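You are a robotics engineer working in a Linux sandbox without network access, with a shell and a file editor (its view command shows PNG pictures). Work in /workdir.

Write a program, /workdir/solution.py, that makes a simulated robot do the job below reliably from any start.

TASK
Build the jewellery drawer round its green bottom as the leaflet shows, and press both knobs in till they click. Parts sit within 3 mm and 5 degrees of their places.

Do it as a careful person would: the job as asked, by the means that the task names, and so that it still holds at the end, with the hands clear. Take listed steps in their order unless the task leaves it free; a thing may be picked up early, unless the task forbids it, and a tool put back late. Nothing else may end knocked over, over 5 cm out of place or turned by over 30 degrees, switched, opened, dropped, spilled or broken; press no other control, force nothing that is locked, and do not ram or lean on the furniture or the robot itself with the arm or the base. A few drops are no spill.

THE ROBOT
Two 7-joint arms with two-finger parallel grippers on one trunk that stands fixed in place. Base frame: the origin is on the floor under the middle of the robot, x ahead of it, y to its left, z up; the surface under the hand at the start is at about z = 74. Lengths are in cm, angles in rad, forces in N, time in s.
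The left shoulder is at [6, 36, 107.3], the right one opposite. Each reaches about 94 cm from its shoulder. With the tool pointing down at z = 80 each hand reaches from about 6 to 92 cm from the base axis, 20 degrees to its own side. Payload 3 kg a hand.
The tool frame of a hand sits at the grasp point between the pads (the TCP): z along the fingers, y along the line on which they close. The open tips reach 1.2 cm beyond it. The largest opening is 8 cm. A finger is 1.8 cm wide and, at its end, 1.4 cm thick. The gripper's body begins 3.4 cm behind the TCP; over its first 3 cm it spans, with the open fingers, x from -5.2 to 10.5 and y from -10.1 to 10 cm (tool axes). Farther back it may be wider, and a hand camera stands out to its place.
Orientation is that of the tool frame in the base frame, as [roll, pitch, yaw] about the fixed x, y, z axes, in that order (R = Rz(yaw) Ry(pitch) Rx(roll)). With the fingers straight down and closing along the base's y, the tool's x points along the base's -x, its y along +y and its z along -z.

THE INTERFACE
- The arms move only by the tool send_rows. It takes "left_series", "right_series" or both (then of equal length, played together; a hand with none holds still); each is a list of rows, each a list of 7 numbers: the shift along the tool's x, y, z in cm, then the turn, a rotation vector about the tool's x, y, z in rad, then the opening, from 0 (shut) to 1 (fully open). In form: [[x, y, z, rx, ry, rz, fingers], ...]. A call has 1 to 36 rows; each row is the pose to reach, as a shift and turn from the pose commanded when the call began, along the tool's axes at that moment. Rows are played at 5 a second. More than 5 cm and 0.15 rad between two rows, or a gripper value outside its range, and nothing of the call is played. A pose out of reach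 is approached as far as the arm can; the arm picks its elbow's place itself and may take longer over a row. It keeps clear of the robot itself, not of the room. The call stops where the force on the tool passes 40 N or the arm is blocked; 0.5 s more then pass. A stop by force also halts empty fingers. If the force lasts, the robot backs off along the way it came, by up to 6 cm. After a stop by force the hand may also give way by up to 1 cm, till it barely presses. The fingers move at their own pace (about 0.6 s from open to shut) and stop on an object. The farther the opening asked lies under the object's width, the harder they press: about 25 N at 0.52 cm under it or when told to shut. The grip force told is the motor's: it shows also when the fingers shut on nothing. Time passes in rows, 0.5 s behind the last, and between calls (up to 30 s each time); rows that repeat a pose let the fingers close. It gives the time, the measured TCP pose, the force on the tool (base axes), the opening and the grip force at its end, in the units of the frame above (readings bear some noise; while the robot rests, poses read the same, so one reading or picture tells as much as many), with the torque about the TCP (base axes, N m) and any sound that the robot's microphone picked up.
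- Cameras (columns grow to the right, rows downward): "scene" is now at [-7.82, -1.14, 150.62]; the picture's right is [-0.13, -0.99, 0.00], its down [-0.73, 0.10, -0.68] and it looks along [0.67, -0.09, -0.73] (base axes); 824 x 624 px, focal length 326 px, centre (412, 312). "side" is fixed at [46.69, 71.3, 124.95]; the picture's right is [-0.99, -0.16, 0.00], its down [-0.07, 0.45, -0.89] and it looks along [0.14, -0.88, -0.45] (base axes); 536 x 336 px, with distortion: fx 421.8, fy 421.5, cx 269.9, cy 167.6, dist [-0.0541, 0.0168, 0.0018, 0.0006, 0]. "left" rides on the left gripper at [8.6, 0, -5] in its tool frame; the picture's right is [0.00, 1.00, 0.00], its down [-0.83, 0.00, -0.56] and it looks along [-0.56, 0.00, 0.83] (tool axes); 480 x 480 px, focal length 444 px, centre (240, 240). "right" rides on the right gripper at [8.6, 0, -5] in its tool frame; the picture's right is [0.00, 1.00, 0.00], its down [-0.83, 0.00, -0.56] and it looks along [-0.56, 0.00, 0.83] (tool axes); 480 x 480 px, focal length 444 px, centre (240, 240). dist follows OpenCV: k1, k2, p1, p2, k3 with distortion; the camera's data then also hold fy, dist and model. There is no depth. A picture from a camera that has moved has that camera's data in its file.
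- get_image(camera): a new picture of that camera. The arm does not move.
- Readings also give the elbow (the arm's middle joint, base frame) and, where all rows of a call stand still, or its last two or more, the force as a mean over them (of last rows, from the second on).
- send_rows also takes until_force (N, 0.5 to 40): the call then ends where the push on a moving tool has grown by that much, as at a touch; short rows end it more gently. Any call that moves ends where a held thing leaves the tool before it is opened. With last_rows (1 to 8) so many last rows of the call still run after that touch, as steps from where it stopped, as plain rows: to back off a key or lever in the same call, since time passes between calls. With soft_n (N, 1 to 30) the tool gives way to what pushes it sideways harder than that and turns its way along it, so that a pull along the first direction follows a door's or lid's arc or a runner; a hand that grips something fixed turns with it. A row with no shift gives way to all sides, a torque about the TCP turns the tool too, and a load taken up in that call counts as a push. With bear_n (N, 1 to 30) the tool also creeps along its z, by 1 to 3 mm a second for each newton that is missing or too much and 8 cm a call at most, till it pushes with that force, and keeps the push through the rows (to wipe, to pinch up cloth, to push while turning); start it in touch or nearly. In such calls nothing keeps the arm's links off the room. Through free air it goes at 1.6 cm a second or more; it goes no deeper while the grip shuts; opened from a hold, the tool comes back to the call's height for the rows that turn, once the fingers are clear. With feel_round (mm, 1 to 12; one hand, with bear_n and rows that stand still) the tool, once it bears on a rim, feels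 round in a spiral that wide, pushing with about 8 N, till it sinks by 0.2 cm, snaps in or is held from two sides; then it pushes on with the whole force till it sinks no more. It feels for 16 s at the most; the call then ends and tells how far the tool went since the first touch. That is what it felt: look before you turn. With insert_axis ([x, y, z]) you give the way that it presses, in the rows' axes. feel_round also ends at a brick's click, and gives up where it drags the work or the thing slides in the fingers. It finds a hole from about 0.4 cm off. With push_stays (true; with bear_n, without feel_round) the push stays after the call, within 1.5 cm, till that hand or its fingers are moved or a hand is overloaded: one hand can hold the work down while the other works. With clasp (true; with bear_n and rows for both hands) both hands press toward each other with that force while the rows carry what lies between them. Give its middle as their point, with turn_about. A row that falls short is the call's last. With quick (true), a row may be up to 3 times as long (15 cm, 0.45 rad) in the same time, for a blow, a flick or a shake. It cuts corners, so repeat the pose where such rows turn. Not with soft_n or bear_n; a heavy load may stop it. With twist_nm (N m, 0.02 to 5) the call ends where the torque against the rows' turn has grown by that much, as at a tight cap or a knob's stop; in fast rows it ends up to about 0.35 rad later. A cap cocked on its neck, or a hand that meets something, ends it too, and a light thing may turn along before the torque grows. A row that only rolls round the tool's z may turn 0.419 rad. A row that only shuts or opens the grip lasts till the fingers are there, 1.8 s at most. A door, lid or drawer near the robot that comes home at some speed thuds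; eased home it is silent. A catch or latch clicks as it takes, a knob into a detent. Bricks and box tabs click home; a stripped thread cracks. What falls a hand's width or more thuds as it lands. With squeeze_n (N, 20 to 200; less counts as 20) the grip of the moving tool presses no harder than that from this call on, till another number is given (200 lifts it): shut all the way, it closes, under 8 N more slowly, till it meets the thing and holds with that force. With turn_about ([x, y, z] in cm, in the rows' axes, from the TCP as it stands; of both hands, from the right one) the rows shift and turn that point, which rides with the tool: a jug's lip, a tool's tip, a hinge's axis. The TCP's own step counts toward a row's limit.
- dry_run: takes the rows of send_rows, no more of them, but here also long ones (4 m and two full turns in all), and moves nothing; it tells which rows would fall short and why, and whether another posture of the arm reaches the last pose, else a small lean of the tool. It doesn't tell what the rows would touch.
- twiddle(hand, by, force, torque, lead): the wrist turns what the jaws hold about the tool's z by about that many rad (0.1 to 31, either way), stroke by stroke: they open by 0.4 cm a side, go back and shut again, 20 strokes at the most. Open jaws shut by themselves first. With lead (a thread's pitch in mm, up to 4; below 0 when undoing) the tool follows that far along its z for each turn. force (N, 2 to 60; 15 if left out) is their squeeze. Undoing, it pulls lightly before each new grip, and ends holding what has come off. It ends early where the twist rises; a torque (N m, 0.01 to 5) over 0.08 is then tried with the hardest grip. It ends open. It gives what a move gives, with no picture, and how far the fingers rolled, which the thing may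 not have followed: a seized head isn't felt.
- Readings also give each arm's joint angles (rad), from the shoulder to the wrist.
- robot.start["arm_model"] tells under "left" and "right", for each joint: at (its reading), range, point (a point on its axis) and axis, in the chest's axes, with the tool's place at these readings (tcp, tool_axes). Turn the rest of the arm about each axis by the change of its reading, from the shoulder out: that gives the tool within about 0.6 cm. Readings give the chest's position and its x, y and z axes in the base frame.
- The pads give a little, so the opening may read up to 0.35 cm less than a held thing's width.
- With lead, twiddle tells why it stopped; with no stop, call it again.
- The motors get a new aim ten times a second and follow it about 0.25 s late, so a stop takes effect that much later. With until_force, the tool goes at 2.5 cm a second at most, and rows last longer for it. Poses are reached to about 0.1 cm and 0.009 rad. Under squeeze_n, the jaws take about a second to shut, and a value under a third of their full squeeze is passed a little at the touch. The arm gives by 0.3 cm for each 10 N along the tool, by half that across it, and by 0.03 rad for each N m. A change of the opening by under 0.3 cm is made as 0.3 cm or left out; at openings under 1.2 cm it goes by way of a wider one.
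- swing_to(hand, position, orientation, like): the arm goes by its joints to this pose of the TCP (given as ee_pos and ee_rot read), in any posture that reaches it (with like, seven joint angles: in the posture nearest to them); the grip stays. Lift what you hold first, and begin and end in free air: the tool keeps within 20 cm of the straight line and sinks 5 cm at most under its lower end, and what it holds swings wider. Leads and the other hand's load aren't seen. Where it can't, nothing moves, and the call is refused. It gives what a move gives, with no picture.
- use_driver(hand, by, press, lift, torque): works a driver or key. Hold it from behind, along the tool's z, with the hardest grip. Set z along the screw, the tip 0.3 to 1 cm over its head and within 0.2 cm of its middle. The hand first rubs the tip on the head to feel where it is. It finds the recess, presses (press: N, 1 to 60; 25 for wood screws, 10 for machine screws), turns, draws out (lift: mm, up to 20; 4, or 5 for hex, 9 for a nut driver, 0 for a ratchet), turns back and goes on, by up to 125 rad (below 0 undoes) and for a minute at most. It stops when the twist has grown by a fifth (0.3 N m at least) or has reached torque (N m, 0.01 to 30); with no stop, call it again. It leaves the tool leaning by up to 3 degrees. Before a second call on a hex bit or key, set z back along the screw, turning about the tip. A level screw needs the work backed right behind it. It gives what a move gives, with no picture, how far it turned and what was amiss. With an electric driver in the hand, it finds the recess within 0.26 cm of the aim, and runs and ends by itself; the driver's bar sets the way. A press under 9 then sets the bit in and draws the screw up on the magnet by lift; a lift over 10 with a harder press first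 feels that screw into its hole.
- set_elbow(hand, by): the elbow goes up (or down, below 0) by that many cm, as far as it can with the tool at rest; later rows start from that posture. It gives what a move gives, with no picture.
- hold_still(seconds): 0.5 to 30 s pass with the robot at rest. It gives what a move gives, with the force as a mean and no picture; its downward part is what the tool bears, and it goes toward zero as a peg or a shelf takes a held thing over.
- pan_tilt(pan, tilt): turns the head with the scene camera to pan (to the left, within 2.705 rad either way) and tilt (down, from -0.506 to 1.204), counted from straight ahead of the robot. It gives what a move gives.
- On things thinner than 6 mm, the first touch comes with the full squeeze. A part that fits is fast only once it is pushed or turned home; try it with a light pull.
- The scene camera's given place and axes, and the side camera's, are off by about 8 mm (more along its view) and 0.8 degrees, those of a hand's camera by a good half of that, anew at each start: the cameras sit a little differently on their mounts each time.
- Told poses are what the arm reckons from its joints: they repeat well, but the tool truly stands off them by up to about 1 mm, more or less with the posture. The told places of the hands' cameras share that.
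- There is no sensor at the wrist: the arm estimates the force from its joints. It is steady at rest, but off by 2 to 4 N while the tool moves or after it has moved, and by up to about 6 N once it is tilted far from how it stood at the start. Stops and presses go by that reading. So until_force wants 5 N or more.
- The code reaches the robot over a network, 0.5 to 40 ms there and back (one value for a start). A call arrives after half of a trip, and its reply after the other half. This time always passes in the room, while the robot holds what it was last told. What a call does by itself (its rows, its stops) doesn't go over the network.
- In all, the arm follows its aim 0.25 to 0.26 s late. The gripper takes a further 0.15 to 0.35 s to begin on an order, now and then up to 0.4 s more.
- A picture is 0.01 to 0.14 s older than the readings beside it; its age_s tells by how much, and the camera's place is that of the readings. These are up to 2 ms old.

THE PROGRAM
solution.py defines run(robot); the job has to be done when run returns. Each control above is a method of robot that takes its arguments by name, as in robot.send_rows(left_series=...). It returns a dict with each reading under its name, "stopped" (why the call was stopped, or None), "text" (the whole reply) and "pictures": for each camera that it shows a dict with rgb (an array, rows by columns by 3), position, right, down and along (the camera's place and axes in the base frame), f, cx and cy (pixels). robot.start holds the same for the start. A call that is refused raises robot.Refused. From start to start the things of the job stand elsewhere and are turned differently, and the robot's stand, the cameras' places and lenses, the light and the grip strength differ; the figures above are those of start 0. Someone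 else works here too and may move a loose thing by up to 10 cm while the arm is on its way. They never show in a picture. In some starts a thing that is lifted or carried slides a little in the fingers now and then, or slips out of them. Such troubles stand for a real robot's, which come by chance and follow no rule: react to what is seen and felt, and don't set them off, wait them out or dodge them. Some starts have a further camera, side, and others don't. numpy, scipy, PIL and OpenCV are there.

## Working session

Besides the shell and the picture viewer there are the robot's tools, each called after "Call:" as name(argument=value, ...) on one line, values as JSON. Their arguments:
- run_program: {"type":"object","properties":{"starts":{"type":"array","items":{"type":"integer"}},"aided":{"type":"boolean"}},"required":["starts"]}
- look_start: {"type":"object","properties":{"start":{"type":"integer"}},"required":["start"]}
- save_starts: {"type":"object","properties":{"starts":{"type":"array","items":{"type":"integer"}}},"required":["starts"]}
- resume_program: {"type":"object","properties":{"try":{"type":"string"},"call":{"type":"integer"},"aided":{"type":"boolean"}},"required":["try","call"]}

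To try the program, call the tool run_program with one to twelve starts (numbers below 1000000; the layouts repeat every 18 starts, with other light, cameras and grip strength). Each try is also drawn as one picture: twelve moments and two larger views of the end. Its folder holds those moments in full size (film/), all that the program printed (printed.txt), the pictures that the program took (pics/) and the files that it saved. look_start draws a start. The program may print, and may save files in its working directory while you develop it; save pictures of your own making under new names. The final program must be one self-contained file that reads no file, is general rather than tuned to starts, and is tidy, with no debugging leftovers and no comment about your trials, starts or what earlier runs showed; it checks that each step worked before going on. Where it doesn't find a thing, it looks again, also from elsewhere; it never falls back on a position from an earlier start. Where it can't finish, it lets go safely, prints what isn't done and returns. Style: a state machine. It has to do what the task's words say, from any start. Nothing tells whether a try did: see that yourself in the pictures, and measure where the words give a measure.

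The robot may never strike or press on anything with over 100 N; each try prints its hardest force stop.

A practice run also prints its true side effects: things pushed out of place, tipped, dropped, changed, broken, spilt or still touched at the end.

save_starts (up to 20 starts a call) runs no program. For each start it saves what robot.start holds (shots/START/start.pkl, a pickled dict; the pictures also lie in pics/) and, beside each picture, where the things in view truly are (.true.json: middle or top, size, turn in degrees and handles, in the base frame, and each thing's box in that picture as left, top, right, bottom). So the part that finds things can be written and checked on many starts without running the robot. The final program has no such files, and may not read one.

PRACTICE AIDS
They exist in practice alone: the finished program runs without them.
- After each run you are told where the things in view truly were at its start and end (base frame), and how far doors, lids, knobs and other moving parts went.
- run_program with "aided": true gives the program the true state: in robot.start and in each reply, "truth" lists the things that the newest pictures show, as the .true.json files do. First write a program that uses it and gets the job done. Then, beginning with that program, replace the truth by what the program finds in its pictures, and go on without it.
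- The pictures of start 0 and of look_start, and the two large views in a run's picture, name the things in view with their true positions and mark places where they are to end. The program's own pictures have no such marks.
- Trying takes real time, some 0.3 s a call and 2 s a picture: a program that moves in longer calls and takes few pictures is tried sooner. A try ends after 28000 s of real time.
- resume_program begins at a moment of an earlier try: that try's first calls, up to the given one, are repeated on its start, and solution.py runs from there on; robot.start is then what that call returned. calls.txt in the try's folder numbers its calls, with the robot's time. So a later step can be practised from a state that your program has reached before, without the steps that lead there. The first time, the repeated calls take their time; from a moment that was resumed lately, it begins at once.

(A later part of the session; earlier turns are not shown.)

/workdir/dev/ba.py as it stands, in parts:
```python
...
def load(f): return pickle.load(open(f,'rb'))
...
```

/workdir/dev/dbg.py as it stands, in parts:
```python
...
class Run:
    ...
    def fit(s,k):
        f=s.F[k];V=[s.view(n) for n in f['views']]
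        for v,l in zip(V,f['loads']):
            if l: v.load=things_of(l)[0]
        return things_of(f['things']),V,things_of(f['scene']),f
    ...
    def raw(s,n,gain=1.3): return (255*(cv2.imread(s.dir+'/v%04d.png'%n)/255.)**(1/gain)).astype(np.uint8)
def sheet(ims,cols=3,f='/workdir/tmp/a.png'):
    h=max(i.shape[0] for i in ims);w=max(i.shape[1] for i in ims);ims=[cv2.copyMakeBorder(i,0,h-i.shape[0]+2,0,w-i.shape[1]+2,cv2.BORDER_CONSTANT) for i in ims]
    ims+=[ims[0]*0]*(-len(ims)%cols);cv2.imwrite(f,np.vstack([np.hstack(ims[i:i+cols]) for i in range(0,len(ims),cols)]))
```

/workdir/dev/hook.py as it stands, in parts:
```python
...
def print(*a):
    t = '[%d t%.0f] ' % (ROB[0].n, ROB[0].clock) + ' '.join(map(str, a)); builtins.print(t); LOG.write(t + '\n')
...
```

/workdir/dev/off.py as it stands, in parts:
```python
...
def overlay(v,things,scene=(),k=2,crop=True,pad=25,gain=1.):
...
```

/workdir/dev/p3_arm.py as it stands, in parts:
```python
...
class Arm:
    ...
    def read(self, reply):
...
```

```bash
cd /workdir && sed -n 327,470p runs/015_start0/log.txt | cut -c1-190
```

```text
== pick #272 ('long divider', 'right', 'long divider', 'lean 0.00', 2.0)
  #273 t436 send_ r n10  p[60.86 12.53 85.75] F[ 1.8 -1.4 -0.8] gap7.97  
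  fit82 ['long divider'] views [274] sup 0.87 n 145 shift [-0.01  0.04 -0.05] turn [-0.     0.     0.003]
  #275 t438 send_ r n8  p[60.91 12.58 79.9 ] F[ 1.1  0.3 -0.1] gap1.98  
  fit83 ['long divider'] views [274, 276] sup 0.82 n 259 shift [ 0.  0. -0.] turn [-0.  0. -0.]
  #277 t439 send_ r n3  p[60.91 12.55 78.86] F[1.8 0.8 0.1] gap1.98  
  #278 t442 send_ r n9 {'until_force': 8} p[60.89 12.62 76.74] F[0.4 0.4 0.4] gap1.98  
  #279 t444 send_ r n6 {'squeeze_n': 60} p[60.84 12.64 76.74] F[-1.3  1.  -0.2] gap0.56  
  fit84 ['long divider'] views [280] sup 0.86 n 58 shift [ 0.06 -0.04  0.04] turn [-0.001  0.001  0.001]
  fit85 ['long divider'] views [280] sup 0.88 n 60 shift [ 0.01 -0.09  0.03] turn [-0.012  0.001  0.   ]
  fit86 ['long divider'] views [280] sup 0.89 n 60 shift [ 0.01 -0.16  0.04] turn [-0.023  0.001  0.001]
  #281 t445 send_ r n4  p[60.91 12.66 77.85] F[ 0.9  0.1 -3. ] gap0.56  
== place #281 
  #282 t446 send_ r n4  p[60.88 12.57 83.19] F[ 2.5  0.4 -3.1] gap0.56  
  #283 t449 send_ r n10  p[ 63.61 -10.08  86.32] F[ 0.7  0.1 -1.1] gap0.56  
  fit87 ['long divider'] views [284] sup 0.85 n 84 shift [ 0.   -0.07  0.02] turn [-0.011  0.002  0.001]
  fit88 ['long divider'] views [284] sup 0.86 n 82 shift [ 0.01 -0.14  0.04] turn [-0.021  0.002  0.001]
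  fit89 5 views [284] sup 0.63 n 819 shift [-0.02 -0.07  0.04] turn [-0.     0.    -0.002]
  #285 t451 send_ r n8  p[ 63.55 -10.17  82.27] F[ 1.7  0.2 -2.1] gap0.56  
  fit90 ['long divider'] views [286] sup 0.86 n 84 shift [-0.01 -0.07  0.04] turn [-0.011  0.002  0.   ]
  fit91 ['long divider'] views [286] sup 0.87 n 80 shift [-0.01 -0.13  0.06] turn [-0.017  0.002  0.001]
  fit92 5 views [284, 286] sup 0.65 n 1297 shift [-0.01 -0.    0.01] turn [0.    0.    0.001]
  #287 t452 send_ r n2  p[ 63.56 -10.14  81.81] F[ 1.8 -0.1 -0.6] gap0.56  
  #288 t453 send_ r n2  p[ 63.56 -10.14  81.81] F[ 1.8  0.  -0.5] gap0.56  
  #289 t454 send_ r n2  p[ 63.56 -10.14  81.81] F[ 1.7  0.2 -0.6] gap0.56  
  #290 t455 send_ r n2  p[ 63.44 -10.13  81.83] F[ 2.2  0.3 -0.5] gap0.56  
  #291 t456 send_ r n2  p[ 63.53 -10.26  81.83] F[ 1.9  0.8 -0.5] gap0.56  
  #292 t458 send_ r n6 {'until_force': 7} p[ 63.52 -10.13  80.86] F[ 2.4  2.1 -0.4] gap0.56  
  #293 t459 send_ r n6 {'until_force': 7} p[ 63.46 -10.12  80.03] F[ 3.5  1.4 -0.3] gap0.56  
  #294 t461 send_ r n6 {'until_force': 7} p[ 63.46 -10.15  79.1 ] F[ 2.6  2.3 -0.2] gap0.56  
  #295 t463 send_ r n6 {'until_force': 7} p[ 63.47 -10.14  78.25] F[2.  1.4 0.1] gap0.56  
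  #296 t464 send_ r n6 {'until_force': 7} p[ 63.48 -10.14  77.38] F[ 1.5  1.4 -0.7] gap0.56  
  #297 t466 send_ r n6 {'until_force': 7} p[ 63.52 -10.18  76.88] F[ 0.7  1.7 -1.7] gap0.56 stopped in row 6 (right hand): TOUCH 
[297 t466] height -0.019637068600360408
== let_go #297 
  #298 t468 send_ r n6  p[ 63.53 -10.17  76.89] F[ 0.7  1.8 -1.7] gap1.05  
  #299 t470 send_ r n7  p[ 63.53 -10.15  80.61] F[ 0.6 -0.3 -3.5] gap1.05  
== check #299 
  #300 t471 send_ r n3  p[ 63.55 -10.19  83.76] F[ 0.9  0.8 -1.4] gap8.00  
  #301 t473 send_ r n7  p[63.57 -6.89 94.51] F[ 1.1 -0.2 -1.9] gap8.00  
  #303 t476 send_ r n8  p[ 66.39 -14.3   94.2 ] F[ 0.1  1.9 -1.8] gap8.00  
  fit93 5 views [302, 304] sup 0.70 n 2421 shift [-0.    0.06 -0.02] turn [-0.  0. -0.]
  fit94 ['long divider'] views [302, 304] sup 0.83 n 414 shift [0.03 0.02 0.  ] turn [-0.    -0.     0.002]
  fit95 ['long divider'] views [302, 304] sup 0.83 n 412 shift [0. 0. 0.] turn [-0. -0.  0.]
  fit96 ['long divider'] views [302, 304] sup 0.86 n 412 shift [ 0.02 -0.04  0.12] turn [-0.005  0.     0.001]
[304 t476] long divider: off [0.05 0.02 0.02] turned -0.000 support 0.83 free 0.86 dz 0.12
== plan #304 
== pick #304 ('short divider', 'left', 'left divider', 'lean 0.00', 2.0)
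  #305 t480 send_ r n20  p[ 52.07 -49.96 105.98] F[-0.3  0.8  0. ] gap8.00  
  #306 t487 send_ l n29  p[71.77 13.75 85.85] F[-0.1  1.4  0.1] gap7.94  
  fit97 ['short divider'] views [307] sup 0.84 n 87 shift [-0.6  -0.08  0.06] turn [ 0.     0.    -0.002]
== plan #307 
== pick #307 ('short divider', 'left', 'left divider', 'lean 0.00', 2.0)
  #308 t488 send_ l n3  p[71.21 13.7  85.93] F[0.1 0.3 0.5] gap7.94  
  fit98 ['short divider'] views [309] sup 0.83 n 83 shift [-0.09 -0.01  0.02] turn [ 0.  0. -0.]
  #310 t490 send_ l n8  p[71.1  13.69 80.11] F[-1.5  0.9 -0.2] gap2.05  
  fit99 ['short divider'] views [309, 311] sup 0.77 n 174 shift [ 0.04 -0.01  0.07] turn [ 0.    -0.    -0.001]
  #312 t491 send_ l n3  p[71.18 13.69 79.23] F[-0.6 -0.5  0.5] gap2.05  
  #313 t493 send_ l n9 {'until_force': 8} p[71.18 13.64 76.99] F[-0.3 -0.4  0.5] gap2.05  
  #314 t496 send_ l n6 {'squeeze_n': 60} p[71.2  13.76 76.97] F[ 0.1  4.5 -1.5] gap0.56  
  fit100 ['short divider'] views [315] sup 0.84 n 52 shift [ 0.   -0.08  0.  ] turn [ 0.001  0.    -0.002]
  fit101 ['short divider'] views [315] sup 0.84 n 57 shift [ 0.01 -0.   -0.  ] turn [ 0.001  0.001 -0.001]
  fit102 ['short divider'] views [315] sup 0.84 n 57 shift [ 0.01 -0.    0.  ] turn [ 0.001  0.001 -0.001]
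  #316 t497 send_ l n4  p[71.15 13.64 78.13] F[ 0.7 -1.3  0.3] gap0.56  
== place #316 
  #317 t498 send_ l n4  p[71.13 13.66 83.55] F[-0.6  0.4 -1.4] gap0.56  
  #318 t501 send_ l n10  p[61.77 -7.02 86.68] F[-0.7  0.8  0.9] gap0.56  
  fit103 ['short divider'] views [319] sup 0.87 n 86 shift [-0. -0.  0.] turn [ 0.003 -0.012 -0.   ]
  fit104 ['short divider'] views [319] sup 0.86 n 86 shift [-0.01  0.   -0.03] turn [ 0.004 -0.027 -0.   ]
  fit105 6 views [319] sup 0.68 n 715 shift [-0.02 -0.08  0.02] turn [-0.     0.    -0.004]
  #320 t503 send_ l n8  p[61.77 -7.09 82.59] F[ 0.4  1.2 -0.7] gap0.56  
  fit106 ['short divider'] views [321] sup 0.88 n 86 shift [ 0.   -0.   -0.01] turn [ 0.003 -0.011  0.   ]
  fit107 ['short divider'] views [321] sup 0.88 n 86 shift [-0.05 -0.01 -0.06] turn [ 0.004 -0.026 -0.   ]
  fit108 6 views [319, 321] sup 0.69 n 1269 shift [-0.02 -0.01  0.  ] turn [-0.  0.  0.]
  #322 t504 send_ l n2  p[61.77 -7.08 82.11] F[-1.3  0.9  0.6] gap0.56  
  #323 t505 send_ l n2  p[61.83 -7.12 82.16] F[-1.4  0.4  0.2] gap0.56  
  #324 t506 send_ l n2  p[61.83 -7.12 82.16] F[-1.4  0.4  0.2] gap0.56  
  #325 t507 send_ l n2  p[61.83 -7.13 82.15] F[1.8 0.8 0.7] gap0.56  
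  #326 t508 send_ l n2  p[61.85 -7.05 82.14] F[ 0.8 -0.3 -1. ] gap0.56  
  #327 t510 send_ l n6 {'until_force': 7} p[61.86 -7.1  81.52] F[-1.6  1.4  0.3] gap0.56 stopped in row 6 (left hand): TOUCH 
[327 t510] height 4.477182869850779
[327 t510] the short divider stopped 4.48 cm over its seat
  #328 t510 send_ l n2  p[61.85 -7.08 82.14] F[0.  1.  1.2] gap0.56  
  #329 t512 send_ l n3  p[61.86 -7.08 82.44] F[0.5 1.8 1.8] gap0.56  
  fit109 ['short divider'] views [330] sup 0.87 n 86 shift [-0.01 -0.01  0.04] turn [ 0.004 -0.029  0.001]
  fit110 ['short divider'] views [330] sup 0.88 n 86 shift [ 0.02 -0.01  0.03] turn [ 0.005 -0.046  0.   ]
  fit111 6 views [319, 330] sup 0.68 n 1260 shift [ 0.   -0.    0.01] turn [-0.  0. -0.]
  #331 t512 send_ l n2  p[61.88 -7.09 81.99] F[-1.4  1.8  0.1] gap0.56  
  #332 t513 send_ l n2  p[61.87 -7.09 81.99] F[-1.3  1.7  0.2] gap0.56  
  #333 t515 send_ l n6 {'until_force': 7} p[61.82 -7.08 81.27] F[-2.7  0.6  3.5] gap0.56  
  #334 t517 send_ l n6 {'until_force': 7} p[61.77 -7.1  80.3 ] F[-2.5  0.8  2.3] gap0.56  
  #335 t518 send_ l n6 {'until_force': 7} p[61.82 -7.07 79.46] F[1.  1.  3.2] gap0.56  
  #336 t520 send_ l n6 {'until_force': 7} p[61.88 -7.06 78.61] F[-0.5  1.   4. ] gap0.56  
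  #337 t521 send_ l n6 {'until_force': 7} p[61.88 -7.06 78.56] F[-1.5  0.9  2.5] gap0.56 stopped in row 3 (left hand): TOUCH 
[337 t521] height 1.5095102494112353
[337 t521] the short divider stopped 1.51 cm over its seat
  #338 t524 send_ l n9  p[61.85 -7.05 82.16] F[-2.   0.9 -1. ] gap0.56  
  #339 t525 send_ l n3  p[61.89 -6.98 82.41] F[-0.8  0.6 -0.8] gap0.56  
  fit112 ['short divider'] views [340] sup 0.49 n 57 shift [-0.04  0.03  0.  ] turn [-0.    -0.004  0.002]
  fit113 ['short divider'] views [340] sup 0.49 n 53 shift [-0.02  0.03  0.35] turn [-0.     0.002  0.001]
  fit114 6 views [319, 340] sup 0.60 n 1268 shift [ 0.01  0.01 -0.02] turn [-0.     0.    -0.002]
  #341 t526 send_ l n2  p[61.87 -6.99 81.9 ] F[-0.5  0.2 -0.7] gap0.56  
  #342 t528 send_ l n6 {'until_force': 7} p[61.84 -6.95 81.04] F[0.5 2.1 1. ] gap0.56  
  #343 t529 send_ l n6 {'until_force': 7} p[61.83 -6.96 80.15] F[-1.4  2.4  0.8] gap0.56  
  #344 t531 send_ l n6 {'until_force': 7} p[61.84 -6.98 79.24] F[0.  0.7 0.5] gap0.56  
  #345 t533 send_ l n6 {'until_force': 7} p[61.83 -7.01 78.54] F[-2.2  3.   4.3] gap0.56  
  #346 t534 send_ l n6 {'until_force': 7} p[61.84 -7.03 78.54] F[-1.4  0.9 -0.2] gap0.56 stopped in row 4 (left hand): TOUCH 
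[346 t534] height 1.506250423580596
[346 t534] the short divider stopped 1.51 cm over its seat
  #347 t536 send_ l n9  p[61.85 -7.03 82.14] F[-0.1  1.  -0.8] gap0.56  
  #348 t537 send_ l n3  p[61.85 -7.13 82.38] F[-0.4  0.4  2.5] gap0.56  
  fit115 ['short divider'] views [349] sup 0.62 n 84 shift [-0.01 -0.01 -0.01] turn [ 0.003 -0.002  0.001]
  fit116 ['short divider'] views [349] sup 0.62 n 96 shift [-0.04 -0.01 -0.05] turn [-0.     0.049  0.001]
  fit117 6 views [319, 349] sup 0.60 n 1256 shift [-0.01  0.01 -0.03] turn [-0.     0.     0.001]
  #350 t538 send_ l n2  p[61.86 -7.15 81.86] F[-0.4  0.8  0.3] gap0.56  
  #351 t540 send_ l n6 {'until_force': 7} p[61.84 -7.15 81.04] F[-0.1  0.3  0.9] gap0.56  
  #352 t542 send_ l n6 {'until_force': 7} p[61.82 -7.13 80.13] F[2.5 1.9 1.5] gap0.56  
  #353 t543 send_ l n6 {'until_force': 7} p[61.8  -7.15 79.25] F[-1.6  1.9 -0.3] gap0.56  
  #354 t545 send_ l n6 {'until_force': 7} p[61.85 -7.17 78.54] F[-2.6  2.6  5.3] gap0.56  
  #355 t546 send_ l n6 {'until_force': 7} p[61.86 -7.17 78.54] F[-2.   2.1  2.7] gap0.56 stopped in row 4 (left hand): TOUCH 
[355 t546] height 1.5329048176644733
[355 t546] the short divider stopped 1.53 cm over its seat
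  #356 t549 send_ l n9  p[61.89 -7.18 82.08] F[ 0.6  1.6 -1. ] gap0.56  
  #357 t550 send_ l n3  p[61.76 -7.08 82.41] F[ 0.2  2.2 -0.6] gap0.56  
  fit118 ['short divider'] views [358] sup 0.47 n 50 shift [0.   0.03 0.  ] turn [-0.    -0.002  0.002]
  fit119 ['short divider'] views [358] sup 0.54 n 44 shift [-0.    0.03  0.34] turn [ 0.    -0.015  0.001]
  fit120 6 views [319, 358] sup 0.59 n 1267 shift [ 0.01 -0.01  0.02] turn [-0.     0.    -0.001]
  #359 t551 send_ l n2  p[61.75 -7.05 81.97] F[-1.4  1.3  1.6] gap0.56  
  #360 t552 send_ l n2  p[61.75 -7.05 81.97] F[-1.4  1.3  1.5] gap0.56  
  #361 t552 send_ l n2  p[61.86 -7.08 81.93] F[-1.3 -1.9 -0.1] gap0.56  
  #362 t553 send_ l n2  p[61.75 -7.08 81.97] F[-1.  -0.6 -0.1] gap0.56  
  #363 t555 send_ l n6 {'until_force': 7} p[61.79 -7.07 81.02] F[-0.2  2.3  2.1] gap0.56  
  #364 t557 send_ l n6 {'until_force': 7} p[61.78 -7.07 80.11] F[-0.6  1.3 -1.4] gap0.56  
  #365 t558 send_ l n6 {'until_force': 7} p[61.82 -7.1  79.24] F[0.4 0.2 0.9] gap0.56  
  #366 t560 send_ l n6 {'until_force': 7} p[61.81 -7.06 78.54] F[-1.4  0.   2.7] gap0.56  
  #367 t562 send_ l n6 {'until_force': 7} p[61.8  -7.06 78.54] F[-0.7  0.   1.1] gap0.56 stopped in row 4 (left hand): TOUCH 
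[367 t562] height 1.515717360153758
[367 t562] the short divider stopped 1.52 cm over its seat
  #368 t564 send_ l n9  p[61.8  -7.05 82.07] F[0.1 2.4 2.1] gap0.56  
  #369 t565 send_ l n3  p[61.92 -7.07 82.38] F[0.1 1.4 1.8] gap0.56  
  fit121 ['short divider'] views [370] sup 0.51 n 53 shift [ 0.04  0.02 -0.01] turn [-0.     0.001  0.001]
  fit122 ['short divider'] views [370] sup 0.63 n 79 shift [0.07 0.01 0.29] turn [0.002 0.014 0.001]
[370 t565] the short divider has slid 0.33 cm in the fingers
  fit123 6 views [319, 370] sup 0.58 n 1262 shift [-0.02  0.02 -0.04] turn [-0.     0.     0.001]
```

```bash
cd /workdir && export OMP_NUM_THREADS=1 OPENBLAS_NUM_THREADS=1; cat > tmp/q.py <<'E'
exec(open('/workdir/dev/dbg.py').read())
R=Run('015_start0')
sheet([R.raw(n) for n in (315,319,321,330,340,349)],3)
for n in (304,321,340):
    for t in R.V[n]['truth']:
        if t['name'] in('short divider','long divider','drawer face','drawer end','lined drawer bottom','drawer side'): print(n,t['name'],t['centre'],t['yaw'],t['tilt'],t['foot_top_z'])
E
python3 tmp/q.py
```

```text
304 lined drawer bottom [63.5, -10.2, 74.2] -87.0 0 [74.0, 74.5]
304 drawer face [56.8, -10.6, 76.5] -87.0 0 [74.0, 79.0]
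304 drawer end [69.9, -9.9, 76.5] -87.0 0 [74.0, 79.0]
304 drawer side [63.7, -0.3, 76.5] -87.0 0 [74.0, 79.0]
304 short divider [73.3, 18.0, 75.6] -90.0 0 [74.3, 76.8]
304 drawer side [64.7, -20.0, 76.5] -87.0 0 [74.0, 79.0]
304 short divider [73.3, 13.8, 75.6] -90.0 0 [74.3, 76.8]
304 long divider [63.6, -10.3, 75.8] -87.0 0 [74.5, 77.0]
321 lined drawer bottom [63.5, -10.2, 74.2] -87.0 0 [74.0, 74.5]
321 drawer face [56.8, -10.6, 76.5] -87.0 0 [74.0, 79.0]
321 drawer end [69.9, -9.9, 76.5] -87.0 0 [74.0, 79.0]
321 drawer side [63.7, -0.3, 76.5] -87.0 0 [74.0, 79.0]
321 short divider [73.3, 18.0, 75.6] -90.0 0 [74.3, 76.8]
321 drawer side [64.7, -20.0, 76.5] -87.0 0 [74.0, 79.0]
321 short divider [63.9, -7.0, 81.2] -87.0 1 [79.9, 82.5]
321 long divider [63.6, -10.3, 75.8] -87.0 0 [74.5, 77.0]
340 lined drawer bottom [63.5, -10.3, 74.2] -88.0 0 [74.0, 74.5]
340 drawer face [56.8, -10.6, 76.5] -88.0 0 [74.0, 79.0]
340 drawer end [70.0, -9.9, 76.5] -88.0 0 [74.0, 79.0]
340 drawer side [63.9, -0.3, 76.5] -87.0 0 [74.0, 79.0]
340 short divider [73.3, 18.0, 75.6] -90.0 0 [74.3, 76.8]
340 drawer side [64.7, -20.0, 76.5] -87.0 0 [74.0, 79.0]
340 short divider [64.1, -6.8, 81.8] -87.0 22 [78.4, 85.3]
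340 long divider [63.6, -10.1, 75.7] -88.0 0 [74.5, 77.0]
```

View /workdir/tmp/a.png

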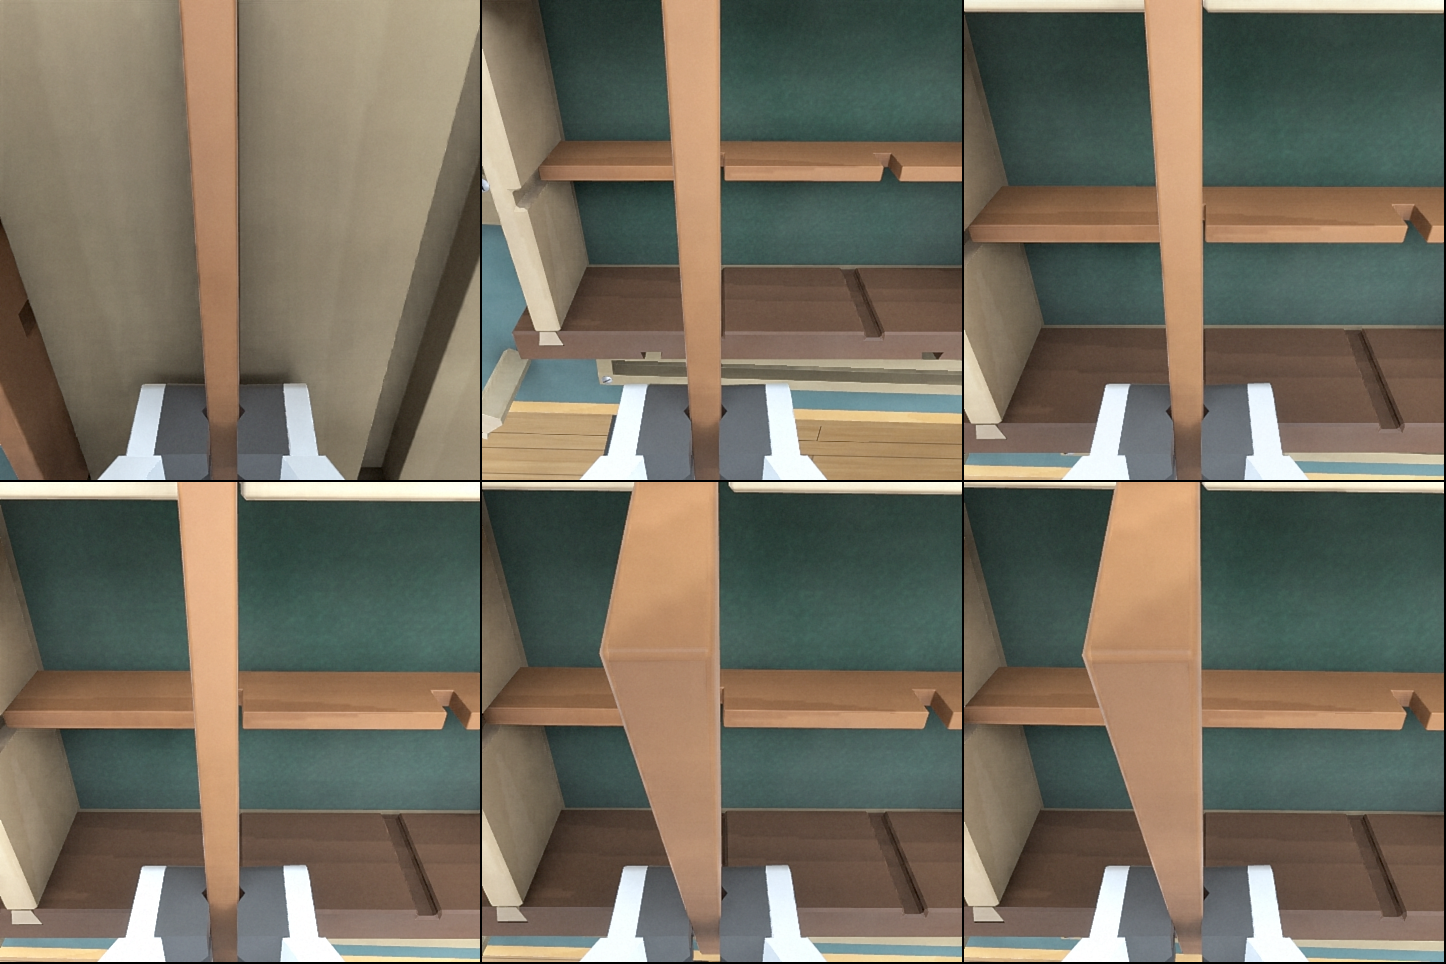

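```bash
cd /workdir && export OMP_NUM_THREADS=1 OPENBLAS_NUM_THREADS=1; cat > tmp/q.py <<'E'
exec(open('/workdir/dev/dbg.py').read())
R=Run('015_start0')
ims=[]
for k in (97,98,99):
    T,V,S,f=R.fit(k)
    ims+=[overlay(v,T,S,crop=False,k=1,gain=1.3) for v in V]
    print(f['start'][0][:3,3],T[0].pose[:3,3])
ims.append(R.raw(307))
sheet(ims,3)
E
python3 tmp/q.py
```

```text
[73.389 13.849 74.327] [72.788 13.766 74.384]
[72.788 13.766 74.384] [72.703 13.76  74.4  ]
[72.703 13.76  74.4  ] [72.742 13.754 74.474]
```

View /workdir/tmp/a.png

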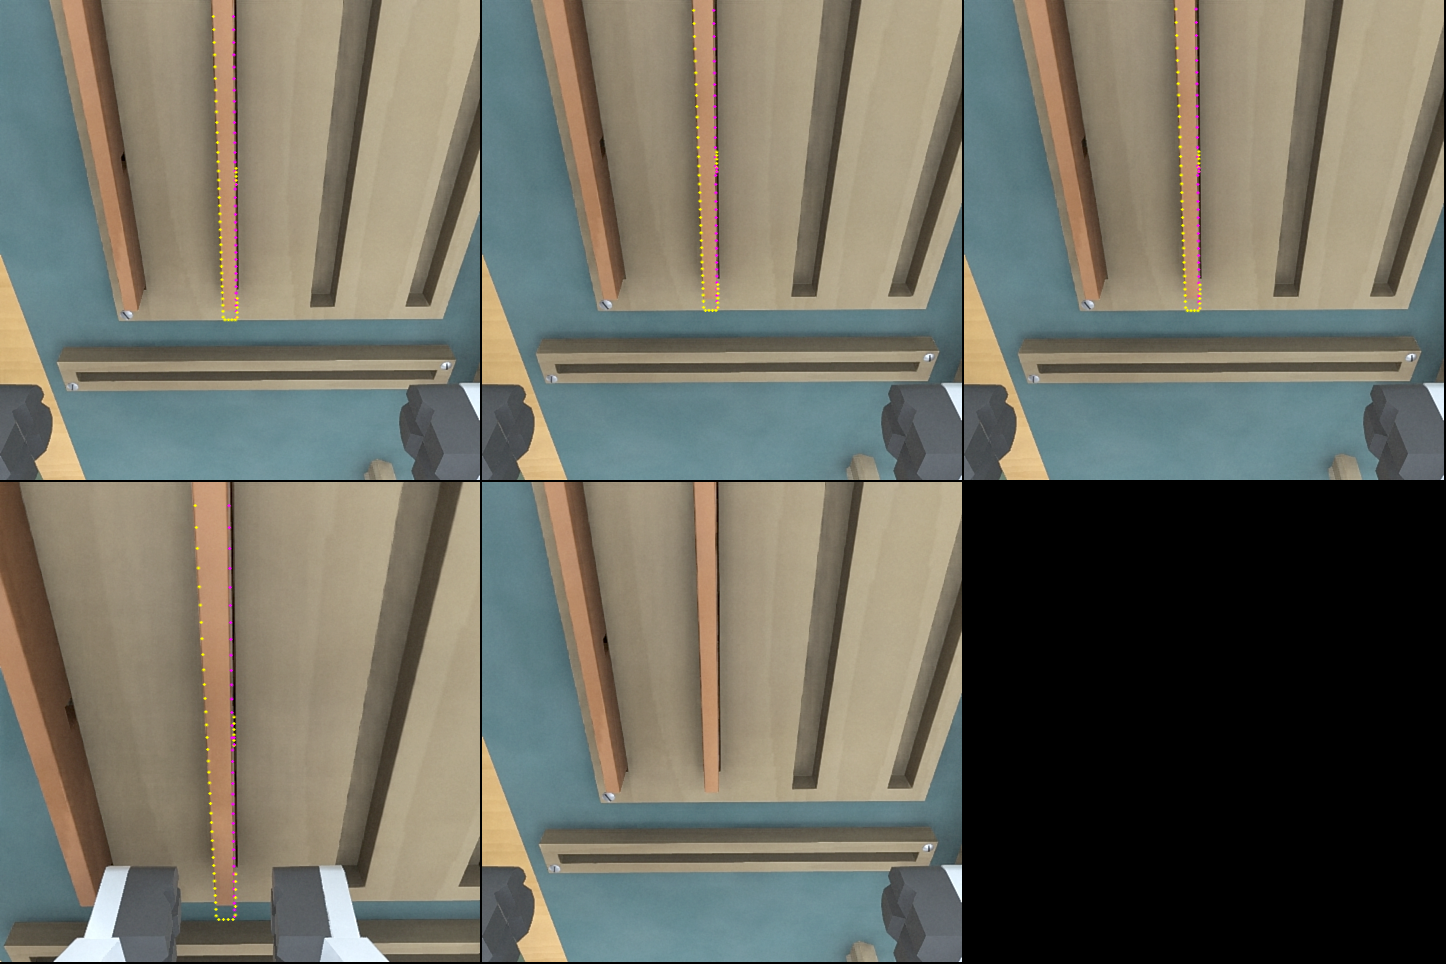

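```bash
cd /workdir && grep -n "== pick" runs/015_start19/log.txt; awk '/== pick #2[01][0-9] \(.end/,/#243 /' runs/015_start19/log.txt | cut -c1-170 | head -60; grep -i "finger_force\|grip force" runs/015_start19/calls.txt | head -3; head -c 600 runs/015_start19/calls.txt
```

```text
46:== pick #61 ('cover', 'right', None, 'lean 0.00', 8.0)
100:== pick #104 ('face', 'right', 'face', 'lean 0.00', 3.0)
145:== pick #133 ('left side', 'left', 'left side', 'lean 0.00', 2.4)
197:== pick #167 ('right side', 'left', 'right side', 'lean 0.00', 2.4)
248:== pick #200 ('end', 'left', 'end', 'lean 0.00', 2.4)
== pick #200 ('end', 'left', 'end', 'lean 0.00', 2.4)
  #201 t303 send_ l n11  p[46.31  7.94 87.68] F[1.2 0.2 1.3] gap7.99  
  fit66 ['end'] views [202] sup 0.86 n 139 shift [-0.09 -0.1   0.1 ] turn [-0.     0.     0.003]
  #203 t305 send_ l n8  p[46.2   7.84 81.93] F[0.4 0.1 1.1] gap2.44  
  fit67 ['end'] views [202, 204] sup 0.72 n 235 shift [-0.02  0.    0.03] turn [-0.    -0.     0.001]
  #205 t306 send_ l n3  p[46.21  7.85 80.92] F[-0.8  0.   1.5] gap2.44  
  #206 t309 send_ l n9 {'until_force': 8} p[46.2   7.82 78.75] F[-0.2  0.8  1.7] gap2.44  
  #207 t311 send_ l n6 {'squeeze_n': 60} p[46.22  7.82 78.77] F[ 0.4 -0.1  1.2] gap0.96  
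  fit68 ['end'] views [208] sup 0.83 n 51 shift [-0.11 -0.1  -0.01] turn [-0.    -0.001 -0.   ]
  fit69 ['end'] views [208] sup 0.85 n 54 shift [-0.03  0.13  0.08] turn [ 0.008 -0.001 -0.001]
  fit70 ['end'] views [208] sup 0.91 n 54 shift [-0.03  0.2   0.15] turn [ 0.003 -0.001 -0.001]
  #209 t312 send_ l n4  p[46.19  7.83 79.95] F[ 0.3  0.7 -1.4] gap0.96  
== place #209 
  #210 t313 send_ l n4  p[46.22  7.84 85.29] F[-0.5  0.  -0.2] gap0.96  
  #211 t316 send_ l n11  p[71.88  0.38 88.28] F[-0.8  0.8  0.4] gap0.96  
  fit71 ['end'] views [212] sup 0.80 n 54 shift [-0.02  0.18  0.05] turn [ 0.009 -0.001  0.   ]
  fit72 ['end'] views [212] sup 0.83 n 54 shift [-0.02  0.27  0.11] turn [ 0.01  -0.001  0.   ]
  fit73 4 views [212] sup 0.56 n 225 shift [-0.26 -0.06 -0.1 ] turn [-0.     0.     0.001]
  #213 t318 send_ l n8  p[71.61  0.3  84.09] F[-0.2 -0.1  0.7] gap0.96  
  fit74 ['end'] views [214] sup 0.91 n 55 shift [-0.01  0.17  0.09] turn [ 0.007 -0.001 -0.001]
  fit75 ['end'] views [214] sup 0.93 n 52 shift [-0.01  0.24  0.16] turn [ 0.004 -0.001 -0.001]
  fit76 4 views [212, 214] sup 0.55 n 378 shift [-0.09 -0.15 -0.1 ] turn [-0.     0.     0.002]
  #215 t320 send_ l n3  p[71.51  0.16 83.52] F[-0.6 -0.2  0.8] gap0.96  
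  #216 t320 send_ l n2  p[71.51  0.16 83.53] F[-0.5 -0.2  0.7] gap0.96  
  #217 t321 send_ l n2  p[71.51  0.16 83.53] F[-0.6 -0.1  0.7] gap0.96  
  #218 t322 send_ l n2  p[71.54  0.19 83.57] F[-0.6 -0.4  0.5] gap0.96  
  #219 t323 send_ l n2  p[71.47  0.19 83.52] F[ 0.2 -0.3  0. ] gap0.96  
  #220 t325 send_ l n6 {'until_force': 7} p[71.49  0.17 82.72] F[-1.2 -0.5  1. ] gap0.96  
  #221 t326 send_ l n6 {'until_force': 7} p[71.49  0.17 81.86] F[ 0.4 -0.1  1.4] gap0.96  
  #222 t328 send_ l n6 {'until_force': 7} p[71.52  0.19 81.04] F[-0.2 -0.1  1. ] gap0.96  
  #223 t330 send_ l n6 {'until_force': 7} p[71.47  0.17 80.18] F[-0.7 -0.2  0.3] gap0.96  
  #224 t332 send_ l n6 {'until_force': 7} p[71.51  0.15 79.36] F[-0.7  0.   0.8] gap0.96  
  #225 t333 send_ l n6 {'until_force': 7} p[71.5   0.14 78.75] F[1.5 0.5 4.4] gap0.96  
  #226 t335 send_ l n6 {'until_force': 7} p[71.45  0.14 78.43] F[ 0.5 -0.3  2.5] gap0.96 stopped in row 5 (left hand): TOUCH 
[226 t335] height 0.25843636703498873
[226 t335] the end stopped 0.26 cm over its seat
  #227 t338 send_ l n14  p[71.44  0.2  83.7 ] F[-1.2 -0.4 -0.7] gap0.96  
  #228 t339 send_ l n3  p[71.55  0.19 84.03] F[-0.5  0.5 -0.2] gap0.96  
  fit77 ['end'] views [229] sup 0.91 n 54 shift [-0.03  0.16  0.11] turn [ 0.008 -0.001 -0.   ]
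  fit78 ['end'] views [229] sup 0.93 n 54 shift [-0.03  0.24  0.19] turn [ 0.003 -0.001 -0.   ]
  fit79 4 views [212, 229] sup 0.56 n 382 shift [-0.06 -0.07 -0.04] turn [-0.     0.     0.001]
  #230 t340 send_ l n2  p[71.46  0.17 83.52] F[ 0.1  0.3 -0.3] gap0.96  
  #231 t341 send_ l n2  p[71.46  0.17 83.52] F[ 0.   0.3 -0.3] gap0.96  
  #232 t342 send_ l n2  p[71.48  0.04 83.48] F[-0.9  0.9 -0.3] gap0.96  
  #233 t343 send_ l n2  p[71.43  0.17 83.56] F[0.  0.9 0.1] gap0.96  
  #234 t344 send_ l n2  p[71.43  0.06 83.53] F[-0.7  0.7  1. ] gap0.96  
  #235 t345 send_ l n6 {'until_force': 7} p[71.44  0.12 82.73] F[ 0.  -0.4  2.2] gap0.96  
  #236 t347 send_ l n6 {'until_force': 7} p[71.43  0.13 81.81] F[0.7 0.2 1.5] gap0.96  
  #237 t349 send_ l n6 {'until_force': 7} p[71.44  0.12 81.02] F[-0.1  0.2  1.1] gap0.96  
  #238 t351 send_ l n6 {'until_force': 7} p[71.4   0.12 80.2 ] F[0.1 0.8 1.5] gap0.96  
  #239 t352 send_ l n6 {'until_force': 7} p[71.45  0.12 79.38] F[-0.6  0.   1.6] gap0.96  
  #240 t354 send_ l n6 {'until_force': 7} p[71.43  0.12 78.53] F[ 0.1 -0.1  2. ] gap0.96  
  #241 t355 send_ l n6 {'until_force': 7} p[71.47  0.1  78.41] F[ 0.2 -0.1  1.1] gap0.96 stopped in row 5 (left hand): TOUCH 
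[241 t355] height 0.2790162592433205
[241 t355] the end stopped 0.28 cm over its seat
  #242 t359 send_ l n14  p[71.37  0.16 83.75] F[ 0.  -0.6 -1.1] gap0.96  
  #243 t360 send_ l n3  p[71.39  0.06 84.03] F[ 0.2  0.3 -1.4] gap0.96  
1 2.7 s send_rows
2 5.0 s send_rows
3 6.8 s send_rows
4 6.8 s get_image
5 8.6 s send_rows
6 8.6 s get_image
7 10.1 s send_rows
8 10.1 s get_image
9 12.2 s send_rows
10 12.2 s get_image
11 13.8 s send_rows
12 13.8 s get_image
13 15.5 s send_rows
14 15.5 s get_image
15 18.6 s send_rows
16 18.6 s get_image
17 21.5 s send_rows
18 21.5 s get_image
19 25.6 s send_rows
20 25.6 s get_image
21 29.4 s send_rows
22 29.4 s get_image
23 31.9 s send_rows
24 33.8 s send_rows
25 33.8 s get_image
26 35.5 s send_rows
27 35.5 s get_image
28 37.0 s send_rows
29 37.0 s get_image
30 39.2 s send_rows
31 39.2 s get_i
```

```bash
cd /workdir && tail -32 runs/015_start33/log.txt | cut -c1-200; tail -3 runs/015_start33/calls.txt | cut -c1-600; cat runs/015_start33/printed.txt | tail -5 | cut -c1-300
```

```text
  #532 t784 send_ r n9  p[ 68.34 -11.9   94.41] F[-0.4 -0.1  1.2] gap7.99  
  #534 t787 send_ r n12  p[ 61.29 -12.57  94.06] F[0.8 0.1 1.4] gap7.99  
  fit232 13 views [533, 535] sup 0.68 n 3446 shift [-0.01  0.01  0.09] turn [ 0.     0.    -0.001]
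  fit233 ['cover'] views [533, 535] sup 0.88 n 356 shift [0.01 0.03 0.  ] turn [0.    0.    0.005]
  fit234 ['cover'] views [533, 535] sup 0.88 n 355 shift [0. 0. 0.] turn [0. 0. 0.]
  fit235 ['cover'] views [533, 535] sup 0.89 n 355 shift [-0.01 -0.    0.02] turn [0.008 0.004 0.002]
[535 t787] back cover: off [-0.03  0.05 -0.09] turned 0.009 support 0.88 free 0.89 dz 0.02
== plan #535 
== pick #535 ('knob', 'right', None, 'lean 0.40', 2.7)
  #536 t793 send_ r n25  p[54.42  8.28 83.7 ] F[ 1.2 -0.5  1.1] gap7.99  
  fit236 ['knob'] views [537] sup 0.77 n 103 shift [ 0.05 -0.2   0.15] turn [ 0.    -0.     0.002]
  #538 t795 send_ r n8  p[52.14  7.96 78.53] F[1.5 0.1 0.5] gap2.74  
  fit237 ['knob'] views [537, 539] sup 0.74 n 194 shift [0.05 0.   0.02] turn [-0.    -0.    -0.014]
  #540 t796 send_ r n3  p[51.82  8.01 77.61] F[ 1.8 -0.8  1.3] gap2.74  
  #541 t797 send_ r n2  p[51.79  7.91 77.6 ] F[ 1.1 -0.2  1. ] gap2.74  
  #542 t800 send_ r n9 {'until_force': 8} p[50.97  7.9  75.54] F[ 1.7 -0.8  1.6] gap2.74  
  #543 t802 send_ r n6 {'squeeze_n': 60} p[50.98  7.91 75.54] F[ 1.7 -0.6  1.7] gap1.22  
  fit238 ['knob'] views [544] sup 0.81 n 54 shift [ 0.07 -0.01 -0.02] turn [-0.  0. -0.]
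  fit239 ['knob'] views [544] sup 0.88 n 33 shift [ 0.08 -0.   -0.03] turn [ 0.001 -0.035  0.   ]
  fit240 ['knob'] views [544] sup 0.86 n 35 shift [0.16 0.   0.01] turn [ 0.    -0.006  0.   ]
  #545 t803 send_ r n4  p[50.97  7.91 76.77] F[ 1.3 -0.3 -0.3] gap1.22  
== place #545 
  #546 t804 send_ r n4  p[50.97  7.87 82.79] F[0.6 0.  0.1] gap1.22  
  #547 t811 send_ r n16  p[ 61.45 -38.39  82.91] F[-3.3  0.8 -0.6] gap1.22  
  #548 t812 send_ r n3  p[ 61.46 -38.35  82.17] F[-3.2  1.  -0.3] gap1.22  
  fit241 ['knob'] views [549] sup 0.89 n 60 shift [ 0.04  0.03 -0.03] turn [ 0.     0.114 -0.001]
  fit242 ['knob'] views [549] sup 0.89 n 60 shift [0.09 0.03 0.35] turn [-0.    -0.009  0.   ]
[549 t812] the knob has slid 0.16 cm in the fingers
  fit243 ['stand'] views [549] sup 0.91 n 94 shift [ 0.02 -0.11  0.02] turn [ 0.     0.    -0.002]
  #550 t812 send_ r n8  p[ 61.5  -38.37  82.12] F[-3.5  0.  -1. ] gap1.22  
[550 t812] place: the right arm was stopped: out of reach
[550 t812] calls 550 cpu 46
548 811.7 s send_rows
549 811.7 s get_image
550 812.5 s send_rows
[528 t777] height 0.38838220695073744
[535 t787] back cover: off [-0.03  0.05 -0.09] turned 0.009 support 0.88 free 0.89 dz 0.02
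[549 t812] the knob has slid 0.16 cm in the fingers
[550 t812] place: the right arm was stopped: out of reach
[550 t812] calls 550 cpu 46
```

```bash
cd /workdir && grep -rh -i -A2 "fall short\|would " runs/00*/printed.txt | cut -c1-420 | head -30; python3 - <<'E'
import pickle
d=pickle.load(open('/workdir/shots/0/start.pkl','rb'))
for j in d['arm_model']['right']['joints'] if 'joints' in d['arm_model']['right'] else d['arm_model']['right'].items(): print(j)
print(d.keys())
E
```

```text
{'stopped': None, 'text': 'right hand would fall short: row 2, 3 (row 2: the arm is stretched; short by 28.0 cm and 0.0 rad; another posture of the arm reaches the last pose)', 'right hand would fall short': 'row 2, 3 (row 2: the arm is stretched; short by 28.0 cm and 0.0 rad; another posture of the arm reaches the last pose)', 'truth': [{'name': 'lined drawer bottom', 'centre': [72.3, -22.3, 74.2], 'size': [19.3, 12
0.3 [-3, 0, 0] 0.0 -> [-2.9  0.   0. ] 75.75 [ 0.2  0.6 -0.3] [-2.7 -0.1  5.6] [3.8 0.6 2.9]
0.3 [0, 0, -0.4] -22.918311805232932 -> [-0.4  0.1 -1. ] 75.74 [0.7 0.8 0. ] [-2.1  0.2  6.3] [ 2.  -0.7  4.3]
('at', [-0.18937, -0.16458, 0.0089, 2.3164, 0.0014, 0.9903, -0.18291])
('range', [[-2.86234, 2.86234], [-1.72788, 1.72788], [-2.86234, 2.86234], [0.10472, 3.03687], [-2.86234, 2.86234], [-0.57596, 3.12414], [-3.64774, 2.07694]])
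('point', [[6.0, -36.0, 0.0], [6.0, -36.0, 0.0], [0.91, -35.02, 31.17], [8.92, -36.49, 32.52], [44.95, -43.09, 18.35], [44.95, -43.09, 18.35], [53.6, -44.68, 7.65]])
('axis', [[0.0, 0.0, 1.0], [0.1883, 0.9821, 0.0], [-0.161, 0.0309, 0.9865], [0.1797, 0.9837, -0.0015], [0.8222, -0.151, -0.5488], [0.1805, 0.9836, -0.0002], [-0.0004, -0.0002, -1.0]])
('slides', [False, False, False, False, False, False, False])
('tcp', [53.6, -44.68, -2.35])
('tool_axes', [[-1.0, -0.0014, 0.0004], [-0.0014, 1.0, -0.0002], [-0.0004, -0.0002, -1.0]])
dict_keys(['stopped', 'text', 'clock', 'left_ee_pos', 'left_ee_rot', 'left_ft_force', 'left_wrist_torque', 'left_finger_gap', 'left_finger_force', 'left_joint angles', 'left_elbow', 'right_ee_pos', 'right_ee_rot', 'right_ft_force', 'right_wrist_torque', 'right_finger_gap', 'right_finger_force', 'right_joint angles', 'right_elbow', 'chest position', 'chest axes', 'head pan, tilt', 'pictures', 'arm_model'])
```

```bash
cd /workdir && cat tmp/t6.py; grep -h "left the tool" -r runs/*/log.txt | cut -c1-330
```

```text
exec(open('/workdir/dev/off.py').read())
class Rb: pass
def mkjob(s):
    r=Rb();r.start=pickle.load(open(f'/workdir/shots/{s%18}/start.pkl','rb'));J=Job(r)
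    c=f'tmp/stock{s}.pkl'
    try: J.fixed,J.loose,J.built,J.mat=pickle.load(open(c,'rb'))
    except FileNotFoundError:
        V,arms=survey(s);J.take_stock(Finder(V));pickle.dump((J.fixed,J.loose,J.built,J.mat),open(c,'wb'))
    for a in J.arms: a.aim=a.rest
    return J
def tele(J):
    m=J.move;lean=np.degrees(np.arccos(-(m.thing.pose@m.grip.tool)[2,2]))
    m.thing.pose=m.seat.locate()@m.seat.rests;J.arms.sort(key=lambda a:a is not m.arm)
    if m.seat.step: J.loose.remove(m.thing);J.built[m.seat.step.name]=m.thing
    return m.arm.name[0].upper()+('' if m.seat.step else '*' if not m.seat.anchors else '+')+m.thing.kind[:6].strip()+('%.0f'%lean if lean>2 else '')
if __name__=='__main__':
  for s in map(int,sys.argv[1:]):
    J=mkjob(s);t=time.time();L=[]
    try:
        while J.make_room()==J.pick and len(L)<8: L.append(tele(J))
        b=J.built['bottom'];L.append('SITE %s %.0f->%.0f'%((J.site[:2,3]-b.pose[:2,3]).round(),np.degrees(yaw_of(b.pose)),np.degrees(yaw_of(J.site))));b.pose=J.site
        while J.plan()==J.pick and len(L)<40: L.append(tele(J))
    except Trouble as e: L.append('TROUBLE '+str(e))
    print(s,'%.0fs'%(time.time()-t),*L,flush=True)
  #444 t618 send_ r n11  p[ 63.66 -10.51  83.62] F[ 0.4 -0.3  0.2] gap0.00 stopped in row 4 (right hand): the held thing left the tool; the commanded pose is now the measured one stopped in row 4 (right hand): the held thing left the tool; the commanded pose is now the measured one
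[444 t618] place: the right arm was stopped: stopped in row 4 (right hand): the held thing left the tool; the commanded pose is now the measured one
  #654 t901 send_ l n4  p[47.97 -1.93 85.2 ] F[-1.6  1.   1.2] gap0.00 stopped in row 4 (left hand): the held thing left the tool 
[654 t901] place: the left arm was stopped: stopped in row 4 (left hand): the held thing left the tool; the commanded pose is now the measured one
```

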